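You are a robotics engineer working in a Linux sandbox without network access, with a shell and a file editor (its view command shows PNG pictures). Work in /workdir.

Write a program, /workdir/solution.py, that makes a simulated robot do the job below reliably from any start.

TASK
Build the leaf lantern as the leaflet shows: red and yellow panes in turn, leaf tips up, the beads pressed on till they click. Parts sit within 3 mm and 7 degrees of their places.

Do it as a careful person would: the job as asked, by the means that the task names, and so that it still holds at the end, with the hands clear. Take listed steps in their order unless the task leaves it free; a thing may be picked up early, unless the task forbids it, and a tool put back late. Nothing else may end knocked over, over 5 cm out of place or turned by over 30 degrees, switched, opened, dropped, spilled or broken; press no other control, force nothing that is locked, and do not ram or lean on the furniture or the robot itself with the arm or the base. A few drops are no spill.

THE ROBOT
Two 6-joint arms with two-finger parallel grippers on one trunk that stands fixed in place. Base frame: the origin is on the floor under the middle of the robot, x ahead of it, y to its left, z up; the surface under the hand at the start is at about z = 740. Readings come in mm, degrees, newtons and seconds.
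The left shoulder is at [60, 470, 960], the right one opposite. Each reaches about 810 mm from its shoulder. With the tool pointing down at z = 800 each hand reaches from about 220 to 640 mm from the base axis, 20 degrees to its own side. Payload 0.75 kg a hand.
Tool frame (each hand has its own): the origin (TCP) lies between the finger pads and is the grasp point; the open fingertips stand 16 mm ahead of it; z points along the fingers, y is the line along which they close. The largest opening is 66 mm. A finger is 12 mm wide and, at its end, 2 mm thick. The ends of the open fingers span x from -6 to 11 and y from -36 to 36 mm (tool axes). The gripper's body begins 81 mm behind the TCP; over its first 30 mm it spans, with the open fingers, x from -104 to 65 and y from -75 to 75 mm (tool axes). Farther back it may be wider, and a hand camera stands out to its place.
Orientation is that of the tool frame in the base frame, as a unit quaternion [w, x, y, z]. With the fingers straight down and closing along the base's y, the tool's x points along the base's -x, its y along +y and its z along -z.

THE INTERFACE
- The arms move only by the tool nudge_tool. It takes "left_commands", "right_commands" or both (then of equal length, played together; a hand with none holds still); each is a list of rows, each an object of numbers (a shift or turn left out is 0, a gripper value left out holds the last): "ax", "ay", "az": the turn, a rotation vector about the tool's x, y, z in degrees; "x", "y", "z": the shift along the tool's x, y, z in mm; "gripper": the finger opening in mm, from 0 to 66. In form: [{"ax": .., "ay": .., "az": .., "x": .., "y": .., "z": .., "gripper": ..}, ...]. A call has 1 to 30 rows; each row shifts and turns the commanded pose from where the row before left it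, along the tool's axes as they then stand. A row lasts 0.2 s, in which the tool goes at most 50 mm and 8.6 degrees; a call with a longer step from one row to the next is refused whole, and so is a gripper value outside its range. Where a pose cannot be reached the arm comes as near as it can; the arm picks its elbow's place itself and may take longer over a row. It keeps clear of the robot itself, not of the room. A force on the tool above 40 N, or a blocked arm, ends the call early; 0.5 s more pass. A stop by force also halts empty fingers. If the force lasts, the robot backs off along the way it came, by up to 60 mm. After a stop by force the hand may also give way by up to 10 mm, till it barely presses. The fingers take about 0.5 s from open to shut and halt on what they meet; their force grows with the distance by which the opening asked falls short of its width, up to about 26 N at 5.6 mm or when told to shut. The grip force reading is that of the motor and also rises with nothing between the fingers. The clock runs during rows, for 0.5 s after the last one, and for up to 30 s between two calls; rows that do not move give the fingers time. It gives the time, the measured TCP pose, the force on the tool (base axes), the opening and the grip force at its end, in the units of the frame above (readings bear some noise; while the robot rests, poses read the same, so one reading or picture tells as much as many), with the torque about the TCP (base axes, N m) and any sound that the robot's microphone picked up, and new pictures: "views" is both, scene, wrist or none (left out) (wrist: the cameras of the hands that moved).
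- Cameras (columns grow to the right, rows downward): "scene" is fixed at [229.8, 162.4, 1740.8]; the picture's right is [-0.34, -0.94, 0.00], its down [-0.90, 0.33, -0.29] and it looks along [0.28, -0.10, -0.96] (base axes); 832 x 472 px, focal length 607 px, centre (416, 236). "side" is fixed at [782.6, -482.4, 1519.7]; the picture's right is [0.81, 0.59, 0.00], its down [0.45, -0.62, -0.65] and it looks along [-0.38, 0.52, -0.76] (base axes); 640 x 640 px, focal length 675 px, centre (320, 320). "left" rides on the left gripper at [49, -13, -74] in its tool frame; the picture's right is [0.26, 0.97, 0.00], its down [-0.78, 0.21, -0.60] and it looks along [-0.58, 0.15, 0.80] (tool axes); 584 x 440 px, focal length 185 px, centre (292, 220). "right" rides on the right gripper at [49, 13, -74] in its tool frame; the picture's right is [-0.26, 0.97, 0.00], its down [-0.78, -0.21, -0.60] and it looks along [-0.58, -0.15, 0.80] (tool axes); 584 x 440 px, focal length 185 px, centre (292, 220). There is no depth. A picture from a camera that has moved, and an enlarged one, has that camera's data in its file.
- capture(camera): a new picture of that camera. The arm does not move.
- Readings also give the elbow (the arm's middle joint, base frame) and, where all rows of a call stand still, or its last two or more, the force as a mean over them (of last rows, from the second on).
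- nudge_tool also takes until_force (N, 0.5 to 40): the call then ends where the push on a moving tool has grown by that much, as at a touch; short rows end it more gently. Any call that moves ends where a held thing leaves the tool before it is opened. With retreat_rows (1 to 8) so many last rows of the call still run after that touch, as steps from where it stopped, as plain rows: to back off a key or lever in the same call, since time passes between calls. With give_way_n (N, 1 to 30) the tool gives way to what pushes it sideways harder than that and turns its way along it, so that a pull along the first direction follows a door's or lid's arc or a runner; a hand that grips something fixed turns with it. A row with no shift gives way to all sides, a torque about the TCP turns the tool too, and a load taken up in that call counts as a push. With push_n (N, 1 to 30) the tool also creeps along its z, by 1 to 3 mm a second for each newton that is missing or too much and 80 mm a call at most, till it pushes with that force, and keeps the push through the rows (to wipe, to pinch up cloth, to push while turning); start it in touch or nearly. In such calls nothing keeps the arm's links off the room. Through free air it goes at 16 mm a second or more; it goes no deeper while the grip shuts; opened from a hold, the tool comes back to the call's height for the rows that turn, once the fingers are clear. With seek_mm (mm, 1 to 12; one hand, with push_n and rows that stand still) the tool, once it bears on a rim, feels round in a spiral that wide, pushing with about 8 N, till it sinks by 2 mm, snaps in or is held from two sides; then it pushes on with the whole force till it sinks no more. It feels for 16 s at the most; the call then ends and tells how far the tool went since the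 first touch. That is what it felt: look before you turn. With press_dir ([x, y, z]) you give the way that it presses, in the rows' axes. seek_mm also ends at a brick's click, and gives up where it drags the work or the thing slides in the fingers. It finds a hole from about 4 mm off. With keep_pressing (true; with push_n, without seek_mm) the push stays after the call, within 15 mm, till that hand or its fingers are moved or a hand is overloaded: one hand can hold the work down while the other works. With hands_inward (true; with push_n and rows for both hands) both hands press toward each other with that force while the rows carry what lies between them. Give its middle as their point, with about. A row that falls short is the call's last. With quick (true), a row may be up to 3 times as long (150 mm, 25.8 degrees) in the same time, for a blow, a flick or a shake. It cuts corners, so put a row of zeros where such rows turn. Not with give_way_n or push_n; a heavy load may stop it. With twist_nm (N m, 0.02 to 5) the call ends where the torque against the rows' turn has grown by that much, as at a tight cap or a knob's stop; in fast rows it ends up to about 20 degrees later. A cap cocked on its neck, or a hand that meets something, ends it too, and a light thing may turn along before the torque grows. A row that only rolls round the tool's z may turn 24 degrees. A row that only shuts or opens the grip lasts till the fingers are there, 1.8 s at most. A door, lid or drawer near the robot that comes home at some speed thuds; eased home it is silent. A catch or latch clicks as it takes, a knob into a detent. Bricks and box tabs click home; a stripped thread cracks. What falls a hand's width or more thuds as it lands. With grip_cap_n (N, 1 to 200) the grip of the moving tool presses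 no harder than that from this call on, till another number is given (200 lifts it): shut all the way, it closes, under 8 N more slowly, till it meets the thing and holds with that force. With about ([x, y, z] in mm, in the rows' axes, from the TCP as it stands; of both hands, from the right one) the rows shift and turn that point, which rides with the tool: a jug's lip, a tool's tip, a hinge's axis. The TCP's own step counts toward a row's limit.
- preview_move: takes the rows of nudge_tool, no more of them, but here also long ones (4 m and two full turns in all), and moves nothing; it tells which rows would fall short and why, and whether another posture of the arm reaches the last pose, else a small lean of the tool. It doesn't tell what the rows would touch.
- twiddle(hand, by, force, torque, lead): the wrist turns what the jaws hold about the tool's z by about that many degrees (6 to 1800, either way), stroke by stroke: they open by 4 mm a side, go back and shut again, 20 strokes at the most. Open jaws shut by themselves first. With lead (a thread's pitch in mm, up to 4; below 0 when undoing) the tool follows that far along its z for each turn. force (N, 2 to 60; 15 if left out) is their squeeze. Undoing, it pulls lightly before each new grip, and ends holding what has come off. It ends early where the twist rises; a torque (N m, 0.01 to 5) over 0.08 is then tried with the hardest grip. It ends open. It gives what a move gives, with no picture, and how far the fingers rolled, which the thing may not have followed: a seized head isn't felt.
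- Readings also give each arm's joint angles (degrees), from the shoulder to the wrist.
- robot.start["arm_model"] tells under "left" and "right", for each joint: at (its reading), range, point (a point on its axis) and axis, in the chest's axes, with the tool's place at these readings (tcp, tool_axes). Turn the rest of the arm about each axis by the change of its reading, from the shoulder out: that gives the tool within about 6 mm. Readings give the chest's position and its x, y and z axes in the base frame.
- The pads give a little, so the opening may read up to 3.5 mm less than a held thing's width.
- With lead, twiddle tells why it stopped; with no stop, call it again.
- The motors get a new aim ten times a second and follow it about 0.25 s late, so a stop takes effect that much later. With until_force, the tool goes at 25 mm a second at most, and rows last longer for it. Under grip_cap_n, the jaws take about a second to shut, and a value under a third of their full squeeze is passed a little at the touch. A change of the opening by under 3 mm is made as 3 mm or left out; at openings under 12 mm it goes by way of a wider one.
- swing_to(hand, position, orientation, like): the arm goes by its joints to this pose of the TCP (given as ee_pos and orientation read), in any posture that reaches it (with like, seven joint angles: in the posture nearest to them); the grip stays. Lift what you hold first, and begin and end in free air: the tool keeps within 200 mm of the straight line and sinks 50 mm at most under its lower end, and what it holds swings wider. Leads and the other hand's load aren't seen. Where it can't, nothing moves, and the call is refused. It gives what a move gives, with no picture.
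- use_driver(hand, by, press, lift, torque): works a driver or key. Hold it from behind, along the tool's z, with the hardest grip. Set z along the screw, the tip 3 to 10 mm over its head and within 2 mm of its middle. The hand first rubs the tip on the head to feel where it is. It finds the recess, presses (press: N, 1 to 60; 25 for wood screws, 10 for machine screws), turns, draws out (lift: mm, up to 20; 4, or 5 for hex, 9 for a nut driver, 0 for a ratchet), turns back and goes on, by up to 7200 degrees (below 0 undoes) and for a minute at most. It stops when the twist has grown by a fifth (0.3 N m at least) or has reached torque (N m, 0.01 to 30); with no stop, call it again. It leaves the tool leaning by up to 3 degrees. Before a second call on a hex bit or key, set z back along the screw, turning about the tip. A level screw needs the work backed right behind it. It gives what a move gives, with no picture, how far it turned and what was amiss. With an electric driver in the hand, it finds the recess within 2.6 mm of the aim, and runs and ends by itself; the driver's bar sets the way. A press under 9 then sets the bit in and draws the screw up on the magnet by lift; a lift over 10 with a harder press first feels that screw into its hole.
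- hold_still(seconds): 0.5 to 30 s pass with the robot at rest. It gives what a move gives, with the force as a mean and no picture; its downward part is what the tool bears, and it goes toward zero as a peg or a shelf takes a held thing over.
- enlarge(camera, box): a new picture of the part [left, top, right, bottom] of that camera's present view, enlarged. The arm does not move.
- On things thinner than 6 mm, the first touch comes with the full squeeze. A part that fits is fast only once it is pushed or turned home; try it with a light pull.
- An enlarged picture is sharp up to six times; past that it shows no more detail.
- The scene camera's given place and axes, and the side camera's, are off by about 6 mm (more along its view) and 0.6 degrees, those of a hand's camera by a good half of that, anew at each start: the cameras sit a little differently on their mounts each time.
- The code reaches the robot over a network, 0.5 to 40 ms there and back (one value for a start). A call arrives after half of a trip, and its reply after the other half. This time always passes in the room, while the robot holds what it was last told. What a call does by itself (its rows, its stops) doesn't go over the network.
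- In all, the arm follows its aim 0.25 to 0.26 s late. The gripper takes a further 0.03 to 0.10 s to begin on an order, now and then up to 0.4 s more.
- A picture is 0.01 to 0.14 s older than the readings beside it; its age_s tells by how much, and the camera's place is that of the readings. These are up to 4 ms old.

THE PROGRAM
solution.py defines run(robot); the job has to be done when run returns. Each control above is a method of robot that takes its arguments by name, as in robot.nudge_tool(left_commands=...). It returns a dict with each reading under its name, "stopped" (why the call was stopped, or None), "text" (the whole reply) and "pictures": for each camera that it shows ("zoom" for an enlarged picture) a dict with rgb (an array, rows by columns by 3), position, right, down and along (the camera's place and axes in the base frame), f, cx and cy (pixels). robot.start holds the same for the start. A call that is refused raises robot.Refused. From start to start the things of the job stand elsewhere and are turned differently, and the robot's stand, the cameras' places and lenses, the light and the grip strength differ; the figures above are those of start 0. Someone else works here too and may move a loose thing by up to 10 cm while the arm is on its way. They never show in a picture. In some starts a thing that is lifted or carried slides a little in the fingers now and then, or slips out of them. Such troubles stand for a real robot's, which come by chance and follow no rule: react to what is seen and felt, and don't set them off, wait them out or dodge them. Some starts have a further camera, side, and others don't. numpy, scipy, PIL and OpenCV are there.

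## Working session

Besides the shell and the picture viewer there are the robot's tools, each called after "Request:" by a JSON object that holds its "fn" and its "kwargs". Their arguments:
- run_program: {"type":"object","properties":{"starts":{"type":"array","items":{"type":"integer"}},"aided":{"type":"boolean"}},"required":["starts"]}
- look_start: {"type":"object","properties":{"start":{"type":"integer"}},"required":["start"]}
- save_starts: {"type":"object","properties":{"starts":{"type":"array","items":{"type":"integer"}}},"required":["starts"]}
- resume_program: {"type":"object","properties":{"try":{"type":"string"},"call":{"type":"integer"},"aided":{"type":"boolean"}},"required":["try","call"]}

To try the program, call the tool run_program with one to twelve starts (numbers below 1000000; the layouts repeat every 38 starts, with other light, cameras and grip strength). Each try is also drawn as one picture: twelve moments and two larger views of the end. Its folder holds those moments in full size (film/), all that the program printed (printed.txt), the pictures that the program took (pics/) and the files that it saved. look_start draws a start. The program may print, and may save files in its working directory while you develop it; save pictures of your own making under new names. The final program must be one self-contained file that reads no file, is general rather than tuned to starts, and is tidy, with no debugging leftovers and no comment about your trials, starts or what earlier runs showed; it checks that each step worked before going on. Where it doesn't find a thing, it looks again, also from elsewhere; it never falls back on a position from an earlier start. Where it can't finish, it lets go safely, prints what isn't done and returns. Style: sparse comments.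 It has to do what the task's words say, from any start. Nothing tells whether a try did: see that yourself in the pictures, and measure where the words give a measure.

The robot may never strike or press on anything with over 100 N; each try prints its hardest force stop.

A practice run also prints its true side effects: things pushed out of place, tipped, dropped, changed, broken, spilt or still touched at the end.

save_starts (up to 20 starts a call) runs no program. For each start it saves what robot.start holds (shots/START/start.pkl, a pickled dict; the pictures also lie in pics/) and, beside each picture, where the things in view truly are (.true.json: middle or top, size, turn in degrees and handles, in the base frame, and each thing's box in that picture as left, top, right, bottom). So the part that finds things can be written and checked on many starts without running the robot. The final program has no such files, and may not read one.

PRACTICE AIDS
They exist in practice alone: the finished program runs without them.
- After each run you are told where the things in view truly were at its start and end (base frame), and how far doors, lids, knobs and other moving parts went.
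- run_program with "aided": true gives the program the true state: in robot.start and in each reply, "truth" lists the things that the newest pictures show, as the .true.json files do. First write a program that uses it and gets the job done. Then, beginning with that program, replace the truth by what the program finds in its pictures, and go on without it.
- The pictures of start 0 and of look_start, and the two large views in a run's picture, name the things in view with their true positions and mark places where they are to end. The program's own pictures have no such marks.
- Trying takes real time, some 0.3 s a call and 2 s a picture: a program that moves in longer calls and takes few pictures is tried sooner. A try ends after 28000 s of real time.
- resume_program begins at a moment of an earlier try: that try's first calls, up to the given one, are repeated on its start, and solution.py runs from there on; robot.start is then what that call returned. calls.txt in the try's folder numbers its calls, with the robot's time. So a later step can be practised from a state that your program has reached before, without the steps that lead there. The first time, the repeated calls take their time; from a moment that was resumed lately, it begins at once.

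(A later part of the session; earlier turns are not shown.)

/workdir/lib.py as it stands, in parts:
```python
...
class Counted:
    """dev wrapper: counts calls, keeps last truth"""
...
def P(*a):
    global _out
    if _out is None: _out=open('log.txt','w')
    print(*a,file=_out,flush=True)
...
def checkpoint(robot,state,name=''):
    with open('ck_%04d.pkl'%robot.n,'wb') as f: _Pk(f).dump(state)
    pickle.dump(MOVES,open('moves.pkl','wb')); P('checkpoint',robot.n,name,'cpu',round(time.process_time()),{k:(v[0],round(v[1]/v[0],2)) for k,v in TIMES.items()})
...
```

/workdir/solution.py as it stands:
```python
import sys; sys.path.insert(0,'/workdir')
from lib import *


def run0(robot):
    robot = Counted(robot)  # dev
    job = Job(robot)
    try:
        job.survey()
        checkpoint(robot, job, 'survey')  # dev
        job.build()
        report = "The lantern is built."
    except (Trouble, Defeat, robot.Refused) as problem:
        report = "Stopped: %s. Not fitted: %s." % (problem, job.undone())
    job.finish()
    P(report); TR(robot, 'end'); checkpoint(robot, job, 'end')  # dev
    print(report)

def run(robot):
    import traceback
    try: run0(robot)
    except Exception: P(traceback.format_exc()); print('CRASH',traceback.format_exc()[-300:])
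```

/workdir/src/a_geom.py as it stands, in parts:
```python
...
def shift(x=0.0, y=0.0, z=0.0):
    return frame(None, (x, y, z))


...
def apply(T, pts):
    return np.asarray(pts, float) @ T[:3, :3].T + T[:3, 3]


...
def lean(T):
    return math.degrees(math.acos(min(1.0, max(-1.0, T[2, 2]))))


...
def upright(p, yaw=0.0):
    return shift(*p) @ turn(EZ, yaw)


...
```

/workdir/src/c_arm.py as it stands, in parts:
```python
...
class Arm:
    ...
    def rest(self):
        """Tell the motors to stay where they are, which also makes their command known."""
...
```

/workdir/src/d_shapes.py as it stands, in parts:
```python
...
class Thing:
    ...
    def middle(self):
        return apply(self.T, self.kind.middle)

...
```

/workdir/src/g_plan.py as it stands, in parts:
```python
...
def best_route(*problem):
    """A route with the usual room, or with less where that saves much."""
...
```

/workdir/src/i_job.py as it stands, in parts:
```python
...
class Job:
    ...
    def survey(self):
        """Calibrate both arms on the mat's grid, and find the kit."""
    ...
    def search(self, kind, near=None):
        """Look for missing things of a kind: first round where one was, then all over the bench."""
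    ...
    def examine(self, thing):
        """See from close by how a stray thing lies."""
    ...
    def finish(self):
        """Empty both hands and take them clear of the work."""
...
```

```bash
cd /workdir && cat lib.py; cat fake.py; sed -n 1,228p src/d_shapes.py | grep -nE 'TABLE|BEAD|class Thing' 
```

```text
import glob as _g, pickle, time, sys
for _f in sorted(_g.glob('/workdir/src/[a-y]_*.py')): exec(compile(open(_f).read(),_f,'exec'))
np.set_printoptions(precision=2, suppress=True, linewidth=190)
import json
from PIL import Image
def loadpic(path):
    d=json.load(open(path[:-4]+'.json')); d['rgb']=np.array(Image.open(path).convert('RGB')); return d

import os
TIMES={}
class Counted:
    """dev wrapper: counts calls, keeps last truth"""
    def __init__(s,robot,n=0):
        s._r=robot; s.n=n; s.start=robot.start; s.Refused=robot.Refused; s.truth={}
    def __getattr__(s,k):
        f=getattr(s._r,k)
        def g(**kw):
            s.n+=1
            t=time.time(); r=f(**kw); x=TIMES.setdefault(k[:3],[0,0]); x[0]+=1; x[1]+=time.time()-t
            if isinstance(r,dict) and r.get('truth'): s.last_truth=r['truth']
            return r
        return g
_out=None
def P(*a):
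    global _out
    if _out is None: _out=open('log.txt','w')
    print(*a,file=_out,flush=True)
DEG=np.r_[1,1,1,RAD,RAD,RAD]
import io
class _Pk(pickle.Pickler):
    def persistent_id(s,o):
        if isinstance(o,Counted): return 'robot'
        if isinstance(o,Kind): return 'K'+o.name
        if isinstance(o,Hand): return 'H'+('left' if o.body[-1].middle[1]<0 else 'right')
    def reducer_override(s,o):
        if isinstance(o,type) and o.__name__ in globals() and globals()[o.__name__] is o: return _cls,(o.__name__,)
        return NotImplemented
def _cls(n): return globals()[n]
_n=[0]
def SHOW(name,views,things,blockers):
    v=views[-1]; _n[0]+=1; os.makedirs('show',exist_ok=True); fn='show/%03d_%s_%s'%(_n[0],name,things[-1].kind.name[:4])
    cv2.imwrite(fn+'.jpg',overlay(v,things,blockers)[...,::-1],[1,92]); print('    #%d'%_n[0],file=_out)
    if KEEP: pickle.dump(([dict(rgb=cv2.imencode('.png',w.rgb)[1],**{k:x for k,x in w.__dict__.items() if k not in('rgb','smooth')}) for w in views],[(t.kind.name,t.T) for t in things],[(s.points,T) for s,T in blockers]),open(fn+'.pkl','wb'))
KEEP=True
MOVES=[]
def loadshow(fn):
    V,TH,BL=pickle.load(open(fn,'rb')); out=[]
    for d in V:
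        v=View.__new__(View); v.__dict__.update(d); v.rgb=cv2.imdecode(d['rgb'],1); v.smooth=cv2.GaussianBlur(v.rgb,(0,0),0.7); out.append(v)
    K={k.name:k for k in (BASE,POST,ROOF,LIGHT,PANE,BEAD)}
    return out,[Thing(K[n],T) for n,T in TH],[(Solid(p),T) for p,T in BL]
def ODD(r):
    o=[l for l in r['text'].split('\n') if l.strip() and not l.startswith(('t:','left_','right_','chest','left joints','right joints','truth'))]
    if o or r['stopped']: P('  !!',r['stopped'],' | '.join(o)[:300])
def checkpoint(robot,state,name=''):
    with open('ck_%04d.pkl'%robot.n,'wb') as f: _Pk(f).dump(state)
    pickle.dump(MOVES,open('moves.pkl','wb')); P('checkpoint',robot.n,name,'cpu',round(time.process_time()),{k:(v[0],round(v[1]/v[0],2)) for k,v in TIMES.items()})
def restore(robot,path):
    class U(pickle.Unpickler):
        def persistent_load(s,pid): return robot if pid=='robot' else _H[pid[1:]] if pid[0]=='H' else {k.name:k for k in (BASE,POST,ROOF,LIGHT,PANE,BEAD,RACK,STAND)}[pid[1:]]
    job=U(open(path,'rb')).load()
    for t in job.bench.things: t.__dict__.setdefault('stray',t.kind is BEAD)
    return job
def box(c,s): return np.array(list(itertools.product(*[(c[i]-s[i],c[i]+s[i]) for i in range(3)])))
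def aim(a,eye,target,prefer=None):
    """dev: tool pose whose camera at eye looks roughly at target"""
    best=None
    z0=unit(np.array(target,float)-eye)
    for dx in (0,-15,15,-30,30):
      for roll in range(0,360,10):
        x=unit(np.cross(z0,EZ) if abs(z0[2])<0.95 else np.cross(z0,EX)); C=frame(np.c_[x,np.cross(z0,x),z0],eye)@turn(EZ,roll)@turn(EX,dx)
        T=C@inv(a.cal.lens()); q=a.reachable(T)
        if q is None: continue
        low=apply(T,np.r_[box((0,0,-40),(15,45,56)),box((-20,0,-110),(85,75,30))])[:,2].min()
        c=abs(dx)*0.02+abs(q[3])+abs(q[5])*0.5+max(0,30-low)*0.2+(prefer(T) if prefer else 0)
        if best is None or c<best[0]: best=c,T,low
    return best[1]
def loadviews(run):
    out=[]
    for d in pickle.load(open(run+'/views.pkl','rb')):
        v=View.__new__(View); v.__dict__.update(d); out.append(v)
        if not hasattr(v,'smooth'):
            v.free=True; v.smooth=cv2.GaussianBlur(v.rgb,(0,0),0.7); v.balance(np.array([0,0,4.6])); v.mask(_H[v.side].seen_solids(v.tool,v.width))
    return out
def rectify(v,T,xr,yr,S,grid=None,gamma=1.0):
    """dev: picture of the plane z=0 of frame T; x to the right, y up"""
    a,b=np.meshgrid(np.arange(xr[0],xr[1],1/S),np.arange(yr[1],yr[0],-1/S))
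    px=v.project(apply(T,np.stack([a,b,0*a],-1))).astype(np.float32)
    im=cv2.remap((255*(v.rgb/255.)**gamma).astype(np.uint8),px[...,0],px[...,1],cv2.INTER_CUBIC)
    if grid:
        o=im.copy()
        for k in np.arange(math.ceil(xr[0]/grid)*grid,xr[1],grid):
            u=int(round((k-xr[0])*S)); cv2.line(o,(u,0),(u,9999),(0,255,255) if k else (255,0,0),1); cv2.putText(im,'%g'%k,(u,12),0,0.38,(255,0,255)); cv2.putText(o,'%g'%k,(u,12),0,0.38,(255,0,255))
        for k in np.arange(math.ceil(yr[0]/grid)*grid,yr[1],grid):
            u=int(round((yr[1]-k)*S)); cv2.line(o,(0,u),(9999,u),(0,255,255) if k else (255,0,0),1); cv2.putText(im,'%g'%k,(0,u),0,0.38,(255,0,255)); cv2.putText(o,'%g'%k,(0,u),0,0.38,(255,0,255))
        im=cv2.addWeighted(im,0.55,o,0.45,0)
    return im
def side_of(v,T):
    """dev: frame whose xy plane holds T's z axis (as y) and faces the camera"""
    eye=apply(inv(T),v.T[:3,3]); n=unit(np.array([eye[0],eye[1],0])); return T@frame(np.c_[np.cross(EZ,n),EZ,n])
def odd(a): return [l for l in a.heard.split('\n') if not l.startswith(('t:','left_','right_','chest','left joints','right joints')) and 'chest axes' not in l]
_H={k:Hand(k) for k in ('left','right')}
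def overlay(v,things,blockers=(),S=1,crop=None):
    """dev: outline points drawn on the picture"""
    im=cv2.resize(v.rgb,None,fx=S,fy=S,interpolation=cv2.INTER_CUBIC)
    at,n,c=outline(v,things,list(blockers)); px=(v.project(at)+0.5)*S-0.5
    for p in px: cv2.circle(im,tuple((p*16).astype(int).tolist()),12,(0,255,255),-1,cv2.LINE_AA,4)
    if crop is not None and len(px):
        lo=np.maximum(px.min(0)-crop,0).astype(int); hi=(px.max(0)+crop).astype(int); im=im[lo[1]:hi[1],lo[0]:hi[0]]
    return np.ascontiguousarray(im)
_TB={}
def TR(robot,tag=''):
    """dev: true state of the parts in the lantern, relative to the base"""
    t=getattr(robot,'__dict__',{}).get('last_truth') or []
    for x in t:
        if x['name']=='lantern base': _TB['b']=x
    if 'b' not in _TB: return
    b=_TB['b']; c=np.array(b['centre']); out=['base %d,%d/%d/%d'%(*c[:2],b['yaw'],b['tilt'])]
    for x in t:
        d=np.array(x['centre'])-c; r=np.hypot(*d[:2]); a=math.degrees(math.atan2(d[1],d[0]))
        if r<90 and x is not b and 'light' not in x['name']:
            out.append('%s@%d r%d z%d t%d'%(x['name'].split()[-1][:2],round(a)%360,round(r),x['foot_top_z'][0]-749,x['tilt']))
    P('   T',tag,' | '.join(sorted(out)))
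def pick(robot,options):
    """dev: restore the checkpoint that matches the robot's present joint angles"""
    best=None
    for o in options:
        r=Counted(robot,int(o[1])); job=restore(r,'/workdir/runs/%s/ck_%04d.pkl'%(o[0],int(o[1])))
        d=sum(np.abs(a.q-np.array(robot.start[a.side+'_joint angles'])[JOINTS]*RAD).sum() for a in job.arms)
        if best is None or d<best[0]: best=d,r,job,o
    P('resumed',best[3],best[0]); return best[1:]
def loaddrop(fn):
    V,TH,(low,high),ex=pickle.load(open(fn,'rb')); out=[]
    for d in V:
        v=View.__new__(View); v.__dict__.update(d); v.rgb=cv2.imdecode(d['rgb'],1); v.smooth=cv2.GaussianBlur(v.rgb,(0,0),0.7); out.append(v)
    K={k.name:k for k in (BASE,POST,ROOF,LIGHT,PANE,BEAD,RACK,STAND)}
    b=Bench.__new__(Bench); b.low,b.high=low,high; b.things=[Thing(K[n],T,c) for n,T,c in TH]; ex['kind']=K[ex['kind']]
    return out,b,ex
def tile(ims,cols,w,h,fn='pics/m.png',labels=None):
    o=[]
    for i,im in enumerate(ims):
        s=min(w/im.shape[1],h/im.shape[0]); im=cv2.resize(im,None,fx=s,fy=s,interpolation=cv2.INTER_AREA)[:h,:w]
        im=np.ascontiguousarray(np.pad(im,((0,h-im.shape[0]),(0,w-im.shape[1]),(0,0))))
        if labels: cv2.putText(im,labels[i],(3,14),0,0.5,(0,0,0),3); cv2.putText(im,labels[i],(3,14),0,0.5,(255,255,255),1)
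        o.append(im)
    while len(o)%cols: o.append(o[0]*0)
    Image.fromarray(np.vstack([np.hstack(o[i:i+cols]) for i in range(0,len(o),cols)])).save(fn)
from lib import *
def assembled(path):
    """a checkpoint with everything but the beads put in its slot"""
    job=restore(None,path); b=job.bench
    for kind in (LIGHT,POST,PANE,ROOF):
        for k,t in enumerate(b.all(kind)): t.T,t.slot,t.fast=job.base.T@SLOTS[kind][k],k,True
    for a in job.arms: a.thing=None
    return job
129:PANE_WIDE, PANE_HIGH, BEAD_HIGH, TABLE = 54.0, 88.0, 15.8, -9.0
157:BEAD = Kind("bead", [Solid(lathe([(6, 0), (7.85, 3), (7.85, 12), (5.45, BEAD_HIGH)], 16), ("any", "rust"))], pitch=2.0)
165:class Thing:
175:        self.stray = stray or kind is BEAD
```

```bash
cd /workdir && cat > exp_glean.py <<'EOF'
import sys; sys.path.insert(0,'/workdir')
from lib import *
import random
def bring(job,bead,goal,final):
    job.failures.clear()
    for _ in range(14):
        try:
            if not bead.sure and not any(a.thing for a in job.arms): job.examine(bead)
            found=best_route(job.bench,job.arms,{bead:0},goal,job.failures)
            if not found:
                P('NO ROUTE',bead.middle,lean(bead.T)); return None
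            P('route from',bead.middle,round(lean(bead.T)),round(found[2],1),[(s.verb,s.arm.side[0],s.grasp.name,s.grasp.opening,s.grasp.deeper,s.grasp.slack) for s in found[1]])
            step=found[1][0]
            if step.verb=='fit':
                if final: job.rest(bead,*step[1:])
                return bead
            try: getattr(job,step.verb)(bead,*step[1:])
            except Lost: raise
            except Trouble:
                job.failures[step.verb,step.arm,step.grasp.name]+=1; raise
        except Lost as t:
            P('  TROUBLE lost',t); bead=again(job,bead)
            if bead is None: return None
        except Trouble as t: P('  TROUBLE',t)
def again(job,bead):
    b=job.bench; b.things.remove(bead); before=b.all(BEAD); job.search(BEAD,bead.middle)
    new=[t for t in b.all(BEAD) if t not in before]
    return new[0] if new else None
def run0(robot):
    robot=Counted(robot); job=Job(robot); job.survey(); checkpoint(robot,job,'survey')
    b=job.bench; rng=random.Random(int(job.base.T[0,3]*1000)); good=0
    pin=job.base.T@SLOTS[BEAD][3]
    for trial in range(5):
        bead=next((a.thing for a in job.arms if a.thing),None) or rng.choice(b.all(BEAD))
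        for n in range(40):
            xy=(b.low[0]-2-7.85-rng.uniform(1,5),rng.uniform(b.low[1]+60,b.low[1]+330))
            goal=upright((*xy,TABLE+7.85+1.5+n//4),rng.uniform(0,360))@ON_SIDE@shift(z=-BEAD_HIGH/2)
            if best_route(b,job.arms,{bead:0},goal,collections.Counter()): break
        P('TRIAL',trial,'lay at',apply(goal,BEAD.middle))
        bead=bring(job,bead,goal,True)
        if bead is None: P('could not lay'); continue
        bead=again(job,bead)
        if bead is None: P('RESULT not found'); continue
        try: job.examine(bead)
        except Trouble as t: P('  TROUBLE',t)
        P('LIES',bead.middle,'gap',round(b.low[0]-2-7.85-bead.middle[0],1),'lean',round(lean(bead.T)),'axis',round(math.degrees(math.atan2(bead.T[1,2],bead.T[0,2]))))
        checkpoint(robot,job,'lies')
        got=bring(job,bead,pin,False)
        P('RESULT',got is not None); good+=got is not None
    job.finish(); print('good',good)
def run(robot):
    import traceback
    try: run0(robot)
    except Exception: P(traceback.format_exc()); print('CRASH',traceback.format_exc()[-300:])
EOF
cp exp_glean.py solution.py
```

```text
(no output)
```

Request:
{"fn": "run_program", "kwargs": {"starts": [63,67,190,193,196,199], "aided": true}}

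```text
start 63: the program ran to its end; ended at 941 s after 601 calls; force stops 0; side effects: none; picture: runs/039_start63/film.png
truly, at the start (base frame, mm): lantern base middle [482.0, 90.0, 763.0], turned -90.0 degrees; electric tea light middle [572.0, 214.0, 768.0], turned 72.0 degrees; grooved post middle [492.0, 370.0, 809.0], turned -90.0 degrees; grooved post middle [492.0, 315.0, 809.0], turned -90.0 degrees; grooved post middle [492.0, 260.0, 809.0], turned -90.0 degrees; grooved post middle [572.0, 370.0, 809.0], turned -90.0 degrees; grooved post middle [572.0, 315.0, 809.0], turned -90.0 degrees; grooved post middle [572.0, 260.0, 809.0], turned -90.0 degrees; red leaf pane middle [463.0, -55.0, 793.0], turned -90.0 degrees; yellow leaf pane middle [568.0, -55.0, 793.0], turned -90.0 degrees; red leaf pane middle [463.0, -140.0, 793.0], turned -90.0 degrees; yellow leaf pane middle [568.0, -140.0, 793.0], turned -90.0 degrees; red leaf pane middle [463.0, -225.0, 793.0], turned -90.0 degrees; yellow leaf pane middle [568.0, -225.0, 793.0], turned -90.0 degrees; lantern roof middle [377.0, 310.0, 764.0], turned -90.0 degrees; wooden bead middle [283.0, -102.0, 748.0], turned -131.0 degrees
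truly, at the end (base frame, mm): lantern base middle [483.0, 91.0, 763.0], turned -90.0 degrees; electric tea light middle [573.0, 215.0, 768.0], turned 72.0 degrees; grooved post middle [493.0, 371.0, 809.0], turned -90.0 degrees; grooved post middle [493.0, 316.0, 809.0], turned -90.0 degrees; grooved post middle [493.0, 261.0, 809.0], turned -90.0 degrees; grooved post middle [572.0, 371.0, 809.0], turned -90.0 degrees; grooved post middle [573.0, 316.0, 809.0], turned -90.0 degrees; grooved post middle [573.0, 261.0, 809.0], turned -90.0 degrees; red leaf pane middle [467.0, -54.0, 793.0], turned -90.0 degrees; yellow leaf pane middle [572.0, -54.0, 793.0], turned -90.0 degrees; red leaf pane middle [467.0, -139.0, 793.0], turned -90.0 degrees; yellow leaf pane middle [572.0, -139.0, 793.0], turned -90.0 degrees; red leaf pane middle [464.0, -224.0, 793.0], turned -90.0 degrees; yellow leaf pane middle [572.0, -224.0, 793.0], turned -90.0 degrees; lantern roof middle [378.0, 310.0, 764.0], turned -90.0 degrees; wooden bead middle [357.0, -228.0, 756.0], turned -1.0 degrees
good 5

start 67: the program ran to its end; ended at 655 s after 378 calls; force stops 0; side effects: none; picture: runs/039_start67/film.png
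truly, at the start (base frame, mm): lantern base middle [482.0, 90.0, 763.0], turned -90.0 degrees; electric tea light middle [327.0, 121.0, 768.0], turned -156.0 degrees; grooved post middle [492.0, 370.0, 809.0], turned -90.0 degrees; grooved post middle [492.0, 315.0, 809.0], turned -90.0 degrees; grooved post middle [492.0, 260.0, 809.0], turned -90.0 degrees; grooved post middle [572.0, 370.0, 809.0], turned -90.0 degrees; grooved post middle [572.0, 315.0, 809.0], turned -90.0 degrees; grooved post middle [572.0, 260.0, 809.0], turned -90.0 degrees; red leaf pane middle [463.0, -55.0, 793.0], turned -90.0 degrees; yellow leaf pane middle [568.0, -55.0, 793.0], turned -90.0 degrees; red leaf pane middle [463.0, -140.0, 793.0], turned -90.0 degrees; yellow leaf pane middle [568.0, -140.0, 793.0], turned -90.0 degrees; red leaf pane middle [463.0, -225.0, 793.0], turned -90.0 degrees; yellow leaf pane middle [568.0, -225.0, 793.0], turned -90.0 degrees; lantern roof middle [377.0, 310.0, 764.0], turned -90.0 degrees; wooden bead middle [327.0, -98.0, 757.0], turned 86.0 degrees
truly, at the end (base frame, mm): lantern base middle [482.0, 90.0, 763.0], turned -90.0 degrees; electric tea light middle [327.0, 121.0, 768.0], turned -156.0 degrees; grooved post middle [492.0, 370.0, 809.0], turned -90.0 degrees; grooved post middle [492.0, 315.0, 809.0], turned -90.0 degrees; grooved post middle [492.0, 260.0, 809.0], turned -90.0 degrees; grooved post middle [572.0, 370.0, 809.0], turned -90.0 degrees; grooved post middle [572.0, 315.0, 809.0], turned -90.0 degrees; grooved post middle [572.0, 260.0, 809.0], turned -90.0 degrees; red leaf pane middle [465.0, -55.0, 793.0], turned -90.0 degrees; yellow leaf pane middle [570.0, -55.0, 793.0], turned -90.0 degrees; red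 leaf pane middle [465.0, -140.0, 793.0], turned -90.0 degrees; yellow leaf pane middle [570.0, -140.0, 793.0], turned -90.0 degrees; red leaf pane middle [465.0, -225.0, 793.0], turned -90.0 degrees; yellow leaf pane middle [570.0, -225.0, 793.0], turned -90.0 degrees; lantern roof middle [377.0, 310.0, 764.0], turned -90.0 degrees; wooden bead middle [375.0, -230.0, 757.0], turned -179.0 degrees
good 3

start 190: the program ran to its end; ended at 1057 s after 683 calls; force stops 1, the hardest at 40 N; side effects: none; picture: runs/039_start190/film.png
truly, at the start (base frame, mm): lantern base middle [532.0, 90.0, 763.0], turned -90.0 degrees; electric tea light middle [388.0, 157.0, 768.0], turned -38.0 degrees; grooved post middle [542.0, 370.0, 809.0], turned -90.0 degrees; grooved post middle [542.0, 315.0, 809.0], turned -90.0 degrees; grooved post middle [542.0, 260.0, 809.0], turned -90.0 degrees; grooved post middle [622.0, 370.0, 809.0], turned -90.0 degrees; grooved post middle [622.0, 315.0, 809.0], turned -90.0 degrees; grooved post middle [622.0, 260.0, 809.0], turned -90.0 degrees; red leaf pane middle [513.0, -55.0, 793.0], turned -90.0 degrees; yellow leaf pane middle [618.0, -55.0, 793.0], turned -90.0 degrees; red leaf pane middle [513.0, -140.0, 793.0], turned -90.0 degrees; yellow leaf pane middle [618.0, -140.0, 793.0], turned -90.0 degrees; red leaf pane middle [513.0, -225.0, 793.0], turned -90.0 degrees; yellow leaf pane middle [618.0, -225.0, 793.0], turned -90.0 degrees; lantern roof middle [394.0, 308.0, 764.0], turned 81.0 degrees; wooden bead middle [578.0, -216.0, 757.0], turned 69.0 degrees
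truly, at the end (base frame, mm): lantern base middle [532.0, 90.0, 763.0], turned -90.0 degrees; electric tea light middle [388.0, 157.0, 768.0], turned -38.0 degrees; grooved post middle [542.0, 370.0, 809.0], turned -90.0 degrees; grooved post middle [542.0, 315.0, 809.0], turned -90.0 degrees; grooved post middle [542.0, 260.0, 809.0], turned -90.0 degrees; grooved post middle [622.0, 370.0, 809.0], turned -90.0 degrees; grooved post middle [622.0, 315.0, 809.0], turned -90.0 degrees; grooved post middle [622.0, 260.0, 809.0], turned -90.0 degrees; red leaf pane middle [512.0, -55.0, 793.0], turned -90.0 degrees; yellow leaf pane middle [617.0, -55.0, 793.0], turned -90.0 degrees; red leaf pane middle [512.0, -140.0, 793.0], turned -90.0 degrees; yellow leaf pane middle [617.0, -140.0, 793.0], turned -90.0 degrees; red leaf pane middle [511.0, -225.0, 793.0], turned -90.0 degrees; yellow leaf pane middle [617.0, -225.0, 793.0], turned -90.0 degrees; lantern roof middle [394.0, 308.0, 764.0], turned 81.0 degrees; wooden bead middle [578.0, -216.0, 757.0], turned 69.0 degrees
good 5

start 193: the program ran to its end; ended at 1000 s after 605 calls; force stops 1, the hardest at 42 N; side effects: none; picture: runs/039_start193/film.png
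truly, at the start (base frame, mm): lantern base middle [482.0, -10.0, 763.0], turned -90.0 degrees; electric tea light middle [344.0, -68.0, 768.0], turned 165.0 degrees; grooved post middle [492.0, 270.0, 809.0], turned -90.0 degrees; grooved post middle [492.0, 215.0, 809.0], turned -90.0 degrees; grooved post middle [492.0, 160.0, 809.0], turned -90.0 degrees; grooved post middle [572.0, 270.0, 809.0], turned -90.0 degrees; grooved post middle [572.0, 215.0, 809.0], turned -90.0 degrees; grooved post middle [572.0, 160.0, 809.0], turned -90.0 degrees; red leaf pane middle [463.0, -155.0, 793.0], turned -90.0 degrees; yellow leaf pane middle [568.0, -155.0, 793.0], turned -90.0 degrees; red leaf pane middle [463.0, -240.0, 793.0], turned -90.0 degrees; yellow leaf pane middle [568.0, -240.0, 793.0], turned -90.0 degrees; red leaf pane middle [463.0, -325.0, 793.0], turned -90.0 degrees; yellow leaf pane middle [568.0, -325.0, 793.0], turned -90.0 degrees; lantern roof middle [368.0, 236.0, 764.0], turned -25.0 degrees; wooden bead middle [300.0, -259.0, 757.0], turned 163.0 degrees
truly, at the end (base frame, mm): lantern base middle [482.0, -10.0, 763.0], turned -90.0 degrees; electric tea light middle [345.0, -68.0, 768.0], turned 165.0 degrees; grooved post middle [492.0, 270.0, 809.0], turned -90.0 degrees; grooved post middle [492.0, 215.0, 809.0], turned -90.0 degrees; grooved post middle [492.0, 160.0, 809.0], turned -90.0 degrees; grooved post middle [572.0, 270.0, 809.0], turned -90.0 degrees; grooved post middle [572.0, 215.0, 809.0], turned -90.0 degrees; grooved post middle [572.0, 160.0, 809.0], turned -90.0 degrees; red leaf pane middle [463.0, -155.0, 793.0], turned -90.0 degrees; yellow leaf pane middle [568.0, -155.0, 793.0], turned -90.0 degrees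; red leaf pane middle [463.0, -240.0, 793.0], turned -90.0 degrees; yellow leaf pane middle [568.0, -240.0, 793.0], turned -90.0 degrees; red leaf pane middle [463.0, -325.0, 793.0], turned -90.0 degrees; yellow leaf pane middle [568.0, -325.0, 793.0], turned -90.0 degrees; lantern roof middle [368.0, 236.0, 764.0], turned -25.0 degrees; wooden bead middle [301.0, -259.0, 757.0], turned 163.0 degrees
good 5

start 196: the program ran to its end; ended at 1046 s after 641 calls; force stops 0; side effects: none; picture: runs/039_start196/film.png
truly, at the start (base frame, mm): lantern base middle [482.0, 140.0, 763.0], turned -90.0 degrees; electric tea light middle [341.0, 106.0, 768.0], turned 147.0 degrees; grooved post middle [492.0, 420.0, 809.0], turned -90.0 degrees; grooved post middle [492.0, 365.0, 809.0], turned -90.0 degrees; grooved post middle [492.0, 310.0, 809.0], turned -90.0 degrees; grooved post middle [572.0, 420.0, 809.0], turned -90.0 degrees; grooved post middle [572.0, 365.0, 809.0], turned -90.0 degrees; grooved post middle [572.0, 310.0, 809.0], turned -90.0 degrees; red leaf pane middle [463.0, -5.0, 793.0], turned -90.0 degrees; yellow leaf pane middle [568.0, -5.0, 793.0], turned -90.0 degrees; red leaf pane middle [463.0, -90.0, 793.0], turned -90.0 degrees; yellow leaf pane middle [568.0, -90.0, 793.0], turned -90.0 degrees; red leaf pane middle [463.0, -175.0, 793.0], turned -90.0 degrees; yellow leaf pane middle [568.0, -175.0, 793.0], turned -90.0 degrees; lantern roof middle [334.0, 361.0, 764.0], turned -69.0 degrees; wooden bead middle [378.0, -163.0, 757.0], turned 67.0 degrees
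truly, at the end (base frame, mm): lantern base middle [482.0, 140.0, 763.0], turned -90.0 degrees; electric tea light middle [341.0, 106.0, 768.0], turned 147.0 degrees; grooved post middle [492.0, 420.0, 809.0], turned -90.0 degrees; grooved post middle [492.0, 365.0, 809.0], turned -90.0 degrees; grooved post middle [492.0, 310.0, 809.0], turned -90.0 degrees; grooved post middle [572.0, 420.0, 809.0], turned -90.0 degrees; grooved post middle [572.0, 365.0, 809.0], turned -90.0 degrees; grooved post middle [572.0, 310.0, 809.0], turned -90.0 degrees; red leaf pane middle [463.0, -5.0, 793.0], turned -90.0 degrees; yellow leaf pane middle [568.0, -5.0, 793.0], turned -90.0 degrees; red leaf pane middle [463.0, -90.0, 793.0], turned -90.0 degrees; yellow leaf pane middle [568.0, -90.0, 793.0], turned -90.0 degrees; red leaf pane middle [463.0, -175.0, 793.0], turned -90.0 degrees; yellow leaf pane middle [568.0, -175.0, 793.0], turned -90.0 degrees; lantern roof middle [334.0, 361.0, 764.0], turned -69.0 degrees; wooden bead middle [379.0, -163.0, 757.0], turned 67.0 degrees
good 5

start 199: the program ran to its end; ended at 1241 s after 777 calls; force stops 4, the hardest at 54 N; side effects: none; picture: runs/039_start199/film.png
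truly, at the start (base frame, mm): lantern base middle [432.0, 40.0, 763.0], turned -90.0 degrees; electric tea light middle [282.0, 116.0, 768.0], turned 119.0 degrees; grooved post middle [442.0, 320.0, 809.0], turned -90.0 degrees; grooved post middle [442.0, 265.0, 809.0], turned -90.0 degrees; grooved post middle [442.0, 210.0, 809.0], turned -90.0 degrees; grooved post middle [522.0, 320.0, 809.0], turned -90.0 degrees; grooved post middle [522.0, 265.0, 809.0], turned -90.0 degrees; grooved post middle [522.0, 210.0, 809.0], turned -90.0 degrees; red leaf pane middle [413.0, -105.0, 793.0], turned -90.0 degrees; yellow leaf pane middle [518.0, -105.0, 793.0], turned -90.0 degrees; red leaf pane middle [413.0, -190.0, 793.0], turned -90.0 degrees; yellow leaf pane middle [518.0, -190.0, 793.0], turned -90.0 degrees; red leaf pane middle [413.0, -275.0, 793.0], turned -90.0 degrees; yellow leaf pane middle [518.0, -275.0, 793.0], turned -90.0 degrees; lantern roof middle [327.0, 260.0, 764.0], turned -90.0 degrees; wooden bead middle [457.0, -169.0, 757.0], turned -44.0 degrees
truly, at the end (base frame, mm): lantern base middle [432.0, 40.0, 763.0], turned -90.0 degrees; electric tea light middle [282.0, 116.0, 768.0], turned 119.0 degrees; grooved post middle [442.0, 320.0, 809.0], turned -90.0 degrees; grooved post middle [442.0, 265.0, 809.0], turned -90.0 degrees; grooved post middle [442.0, 210.0, 809.0], turned -90.0 degrees; grooved post middle [522.0, 320.0, 809.0], turned -90.0 degrees; grooved post middle [522.0, 265.0, 809.0], turned -90.0 degrees; grooved post middle [522.0, 210.0, 809.0], turned -90.0 degrees; red leaf pane middle [412.0, -105.0, 793.0], turned -90.0 degrees; yellow leaf pane middle [517.0, -105.0, 793.0], turned -90.0 degrees;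 red leaf pane middle [412.0, -190.0, 793.0], turned -90.0 degrees; yellow leaf pane middle [517.0, -190.0, 793.0], turned -90.0 degrees; red leaf pane middle [412.0, -275.0, 793.0], turned -90.0 degrees; yellow leaf pane middle [517.0, -275.0, 793.0], turned -90.0 degrees; lantern roof middle [327.0, 260.0, 764.0], turned -90.0 degrees; wooden bead middle [283.0, -239.0, 756.0], turned -29.0 degrees
good 5
```

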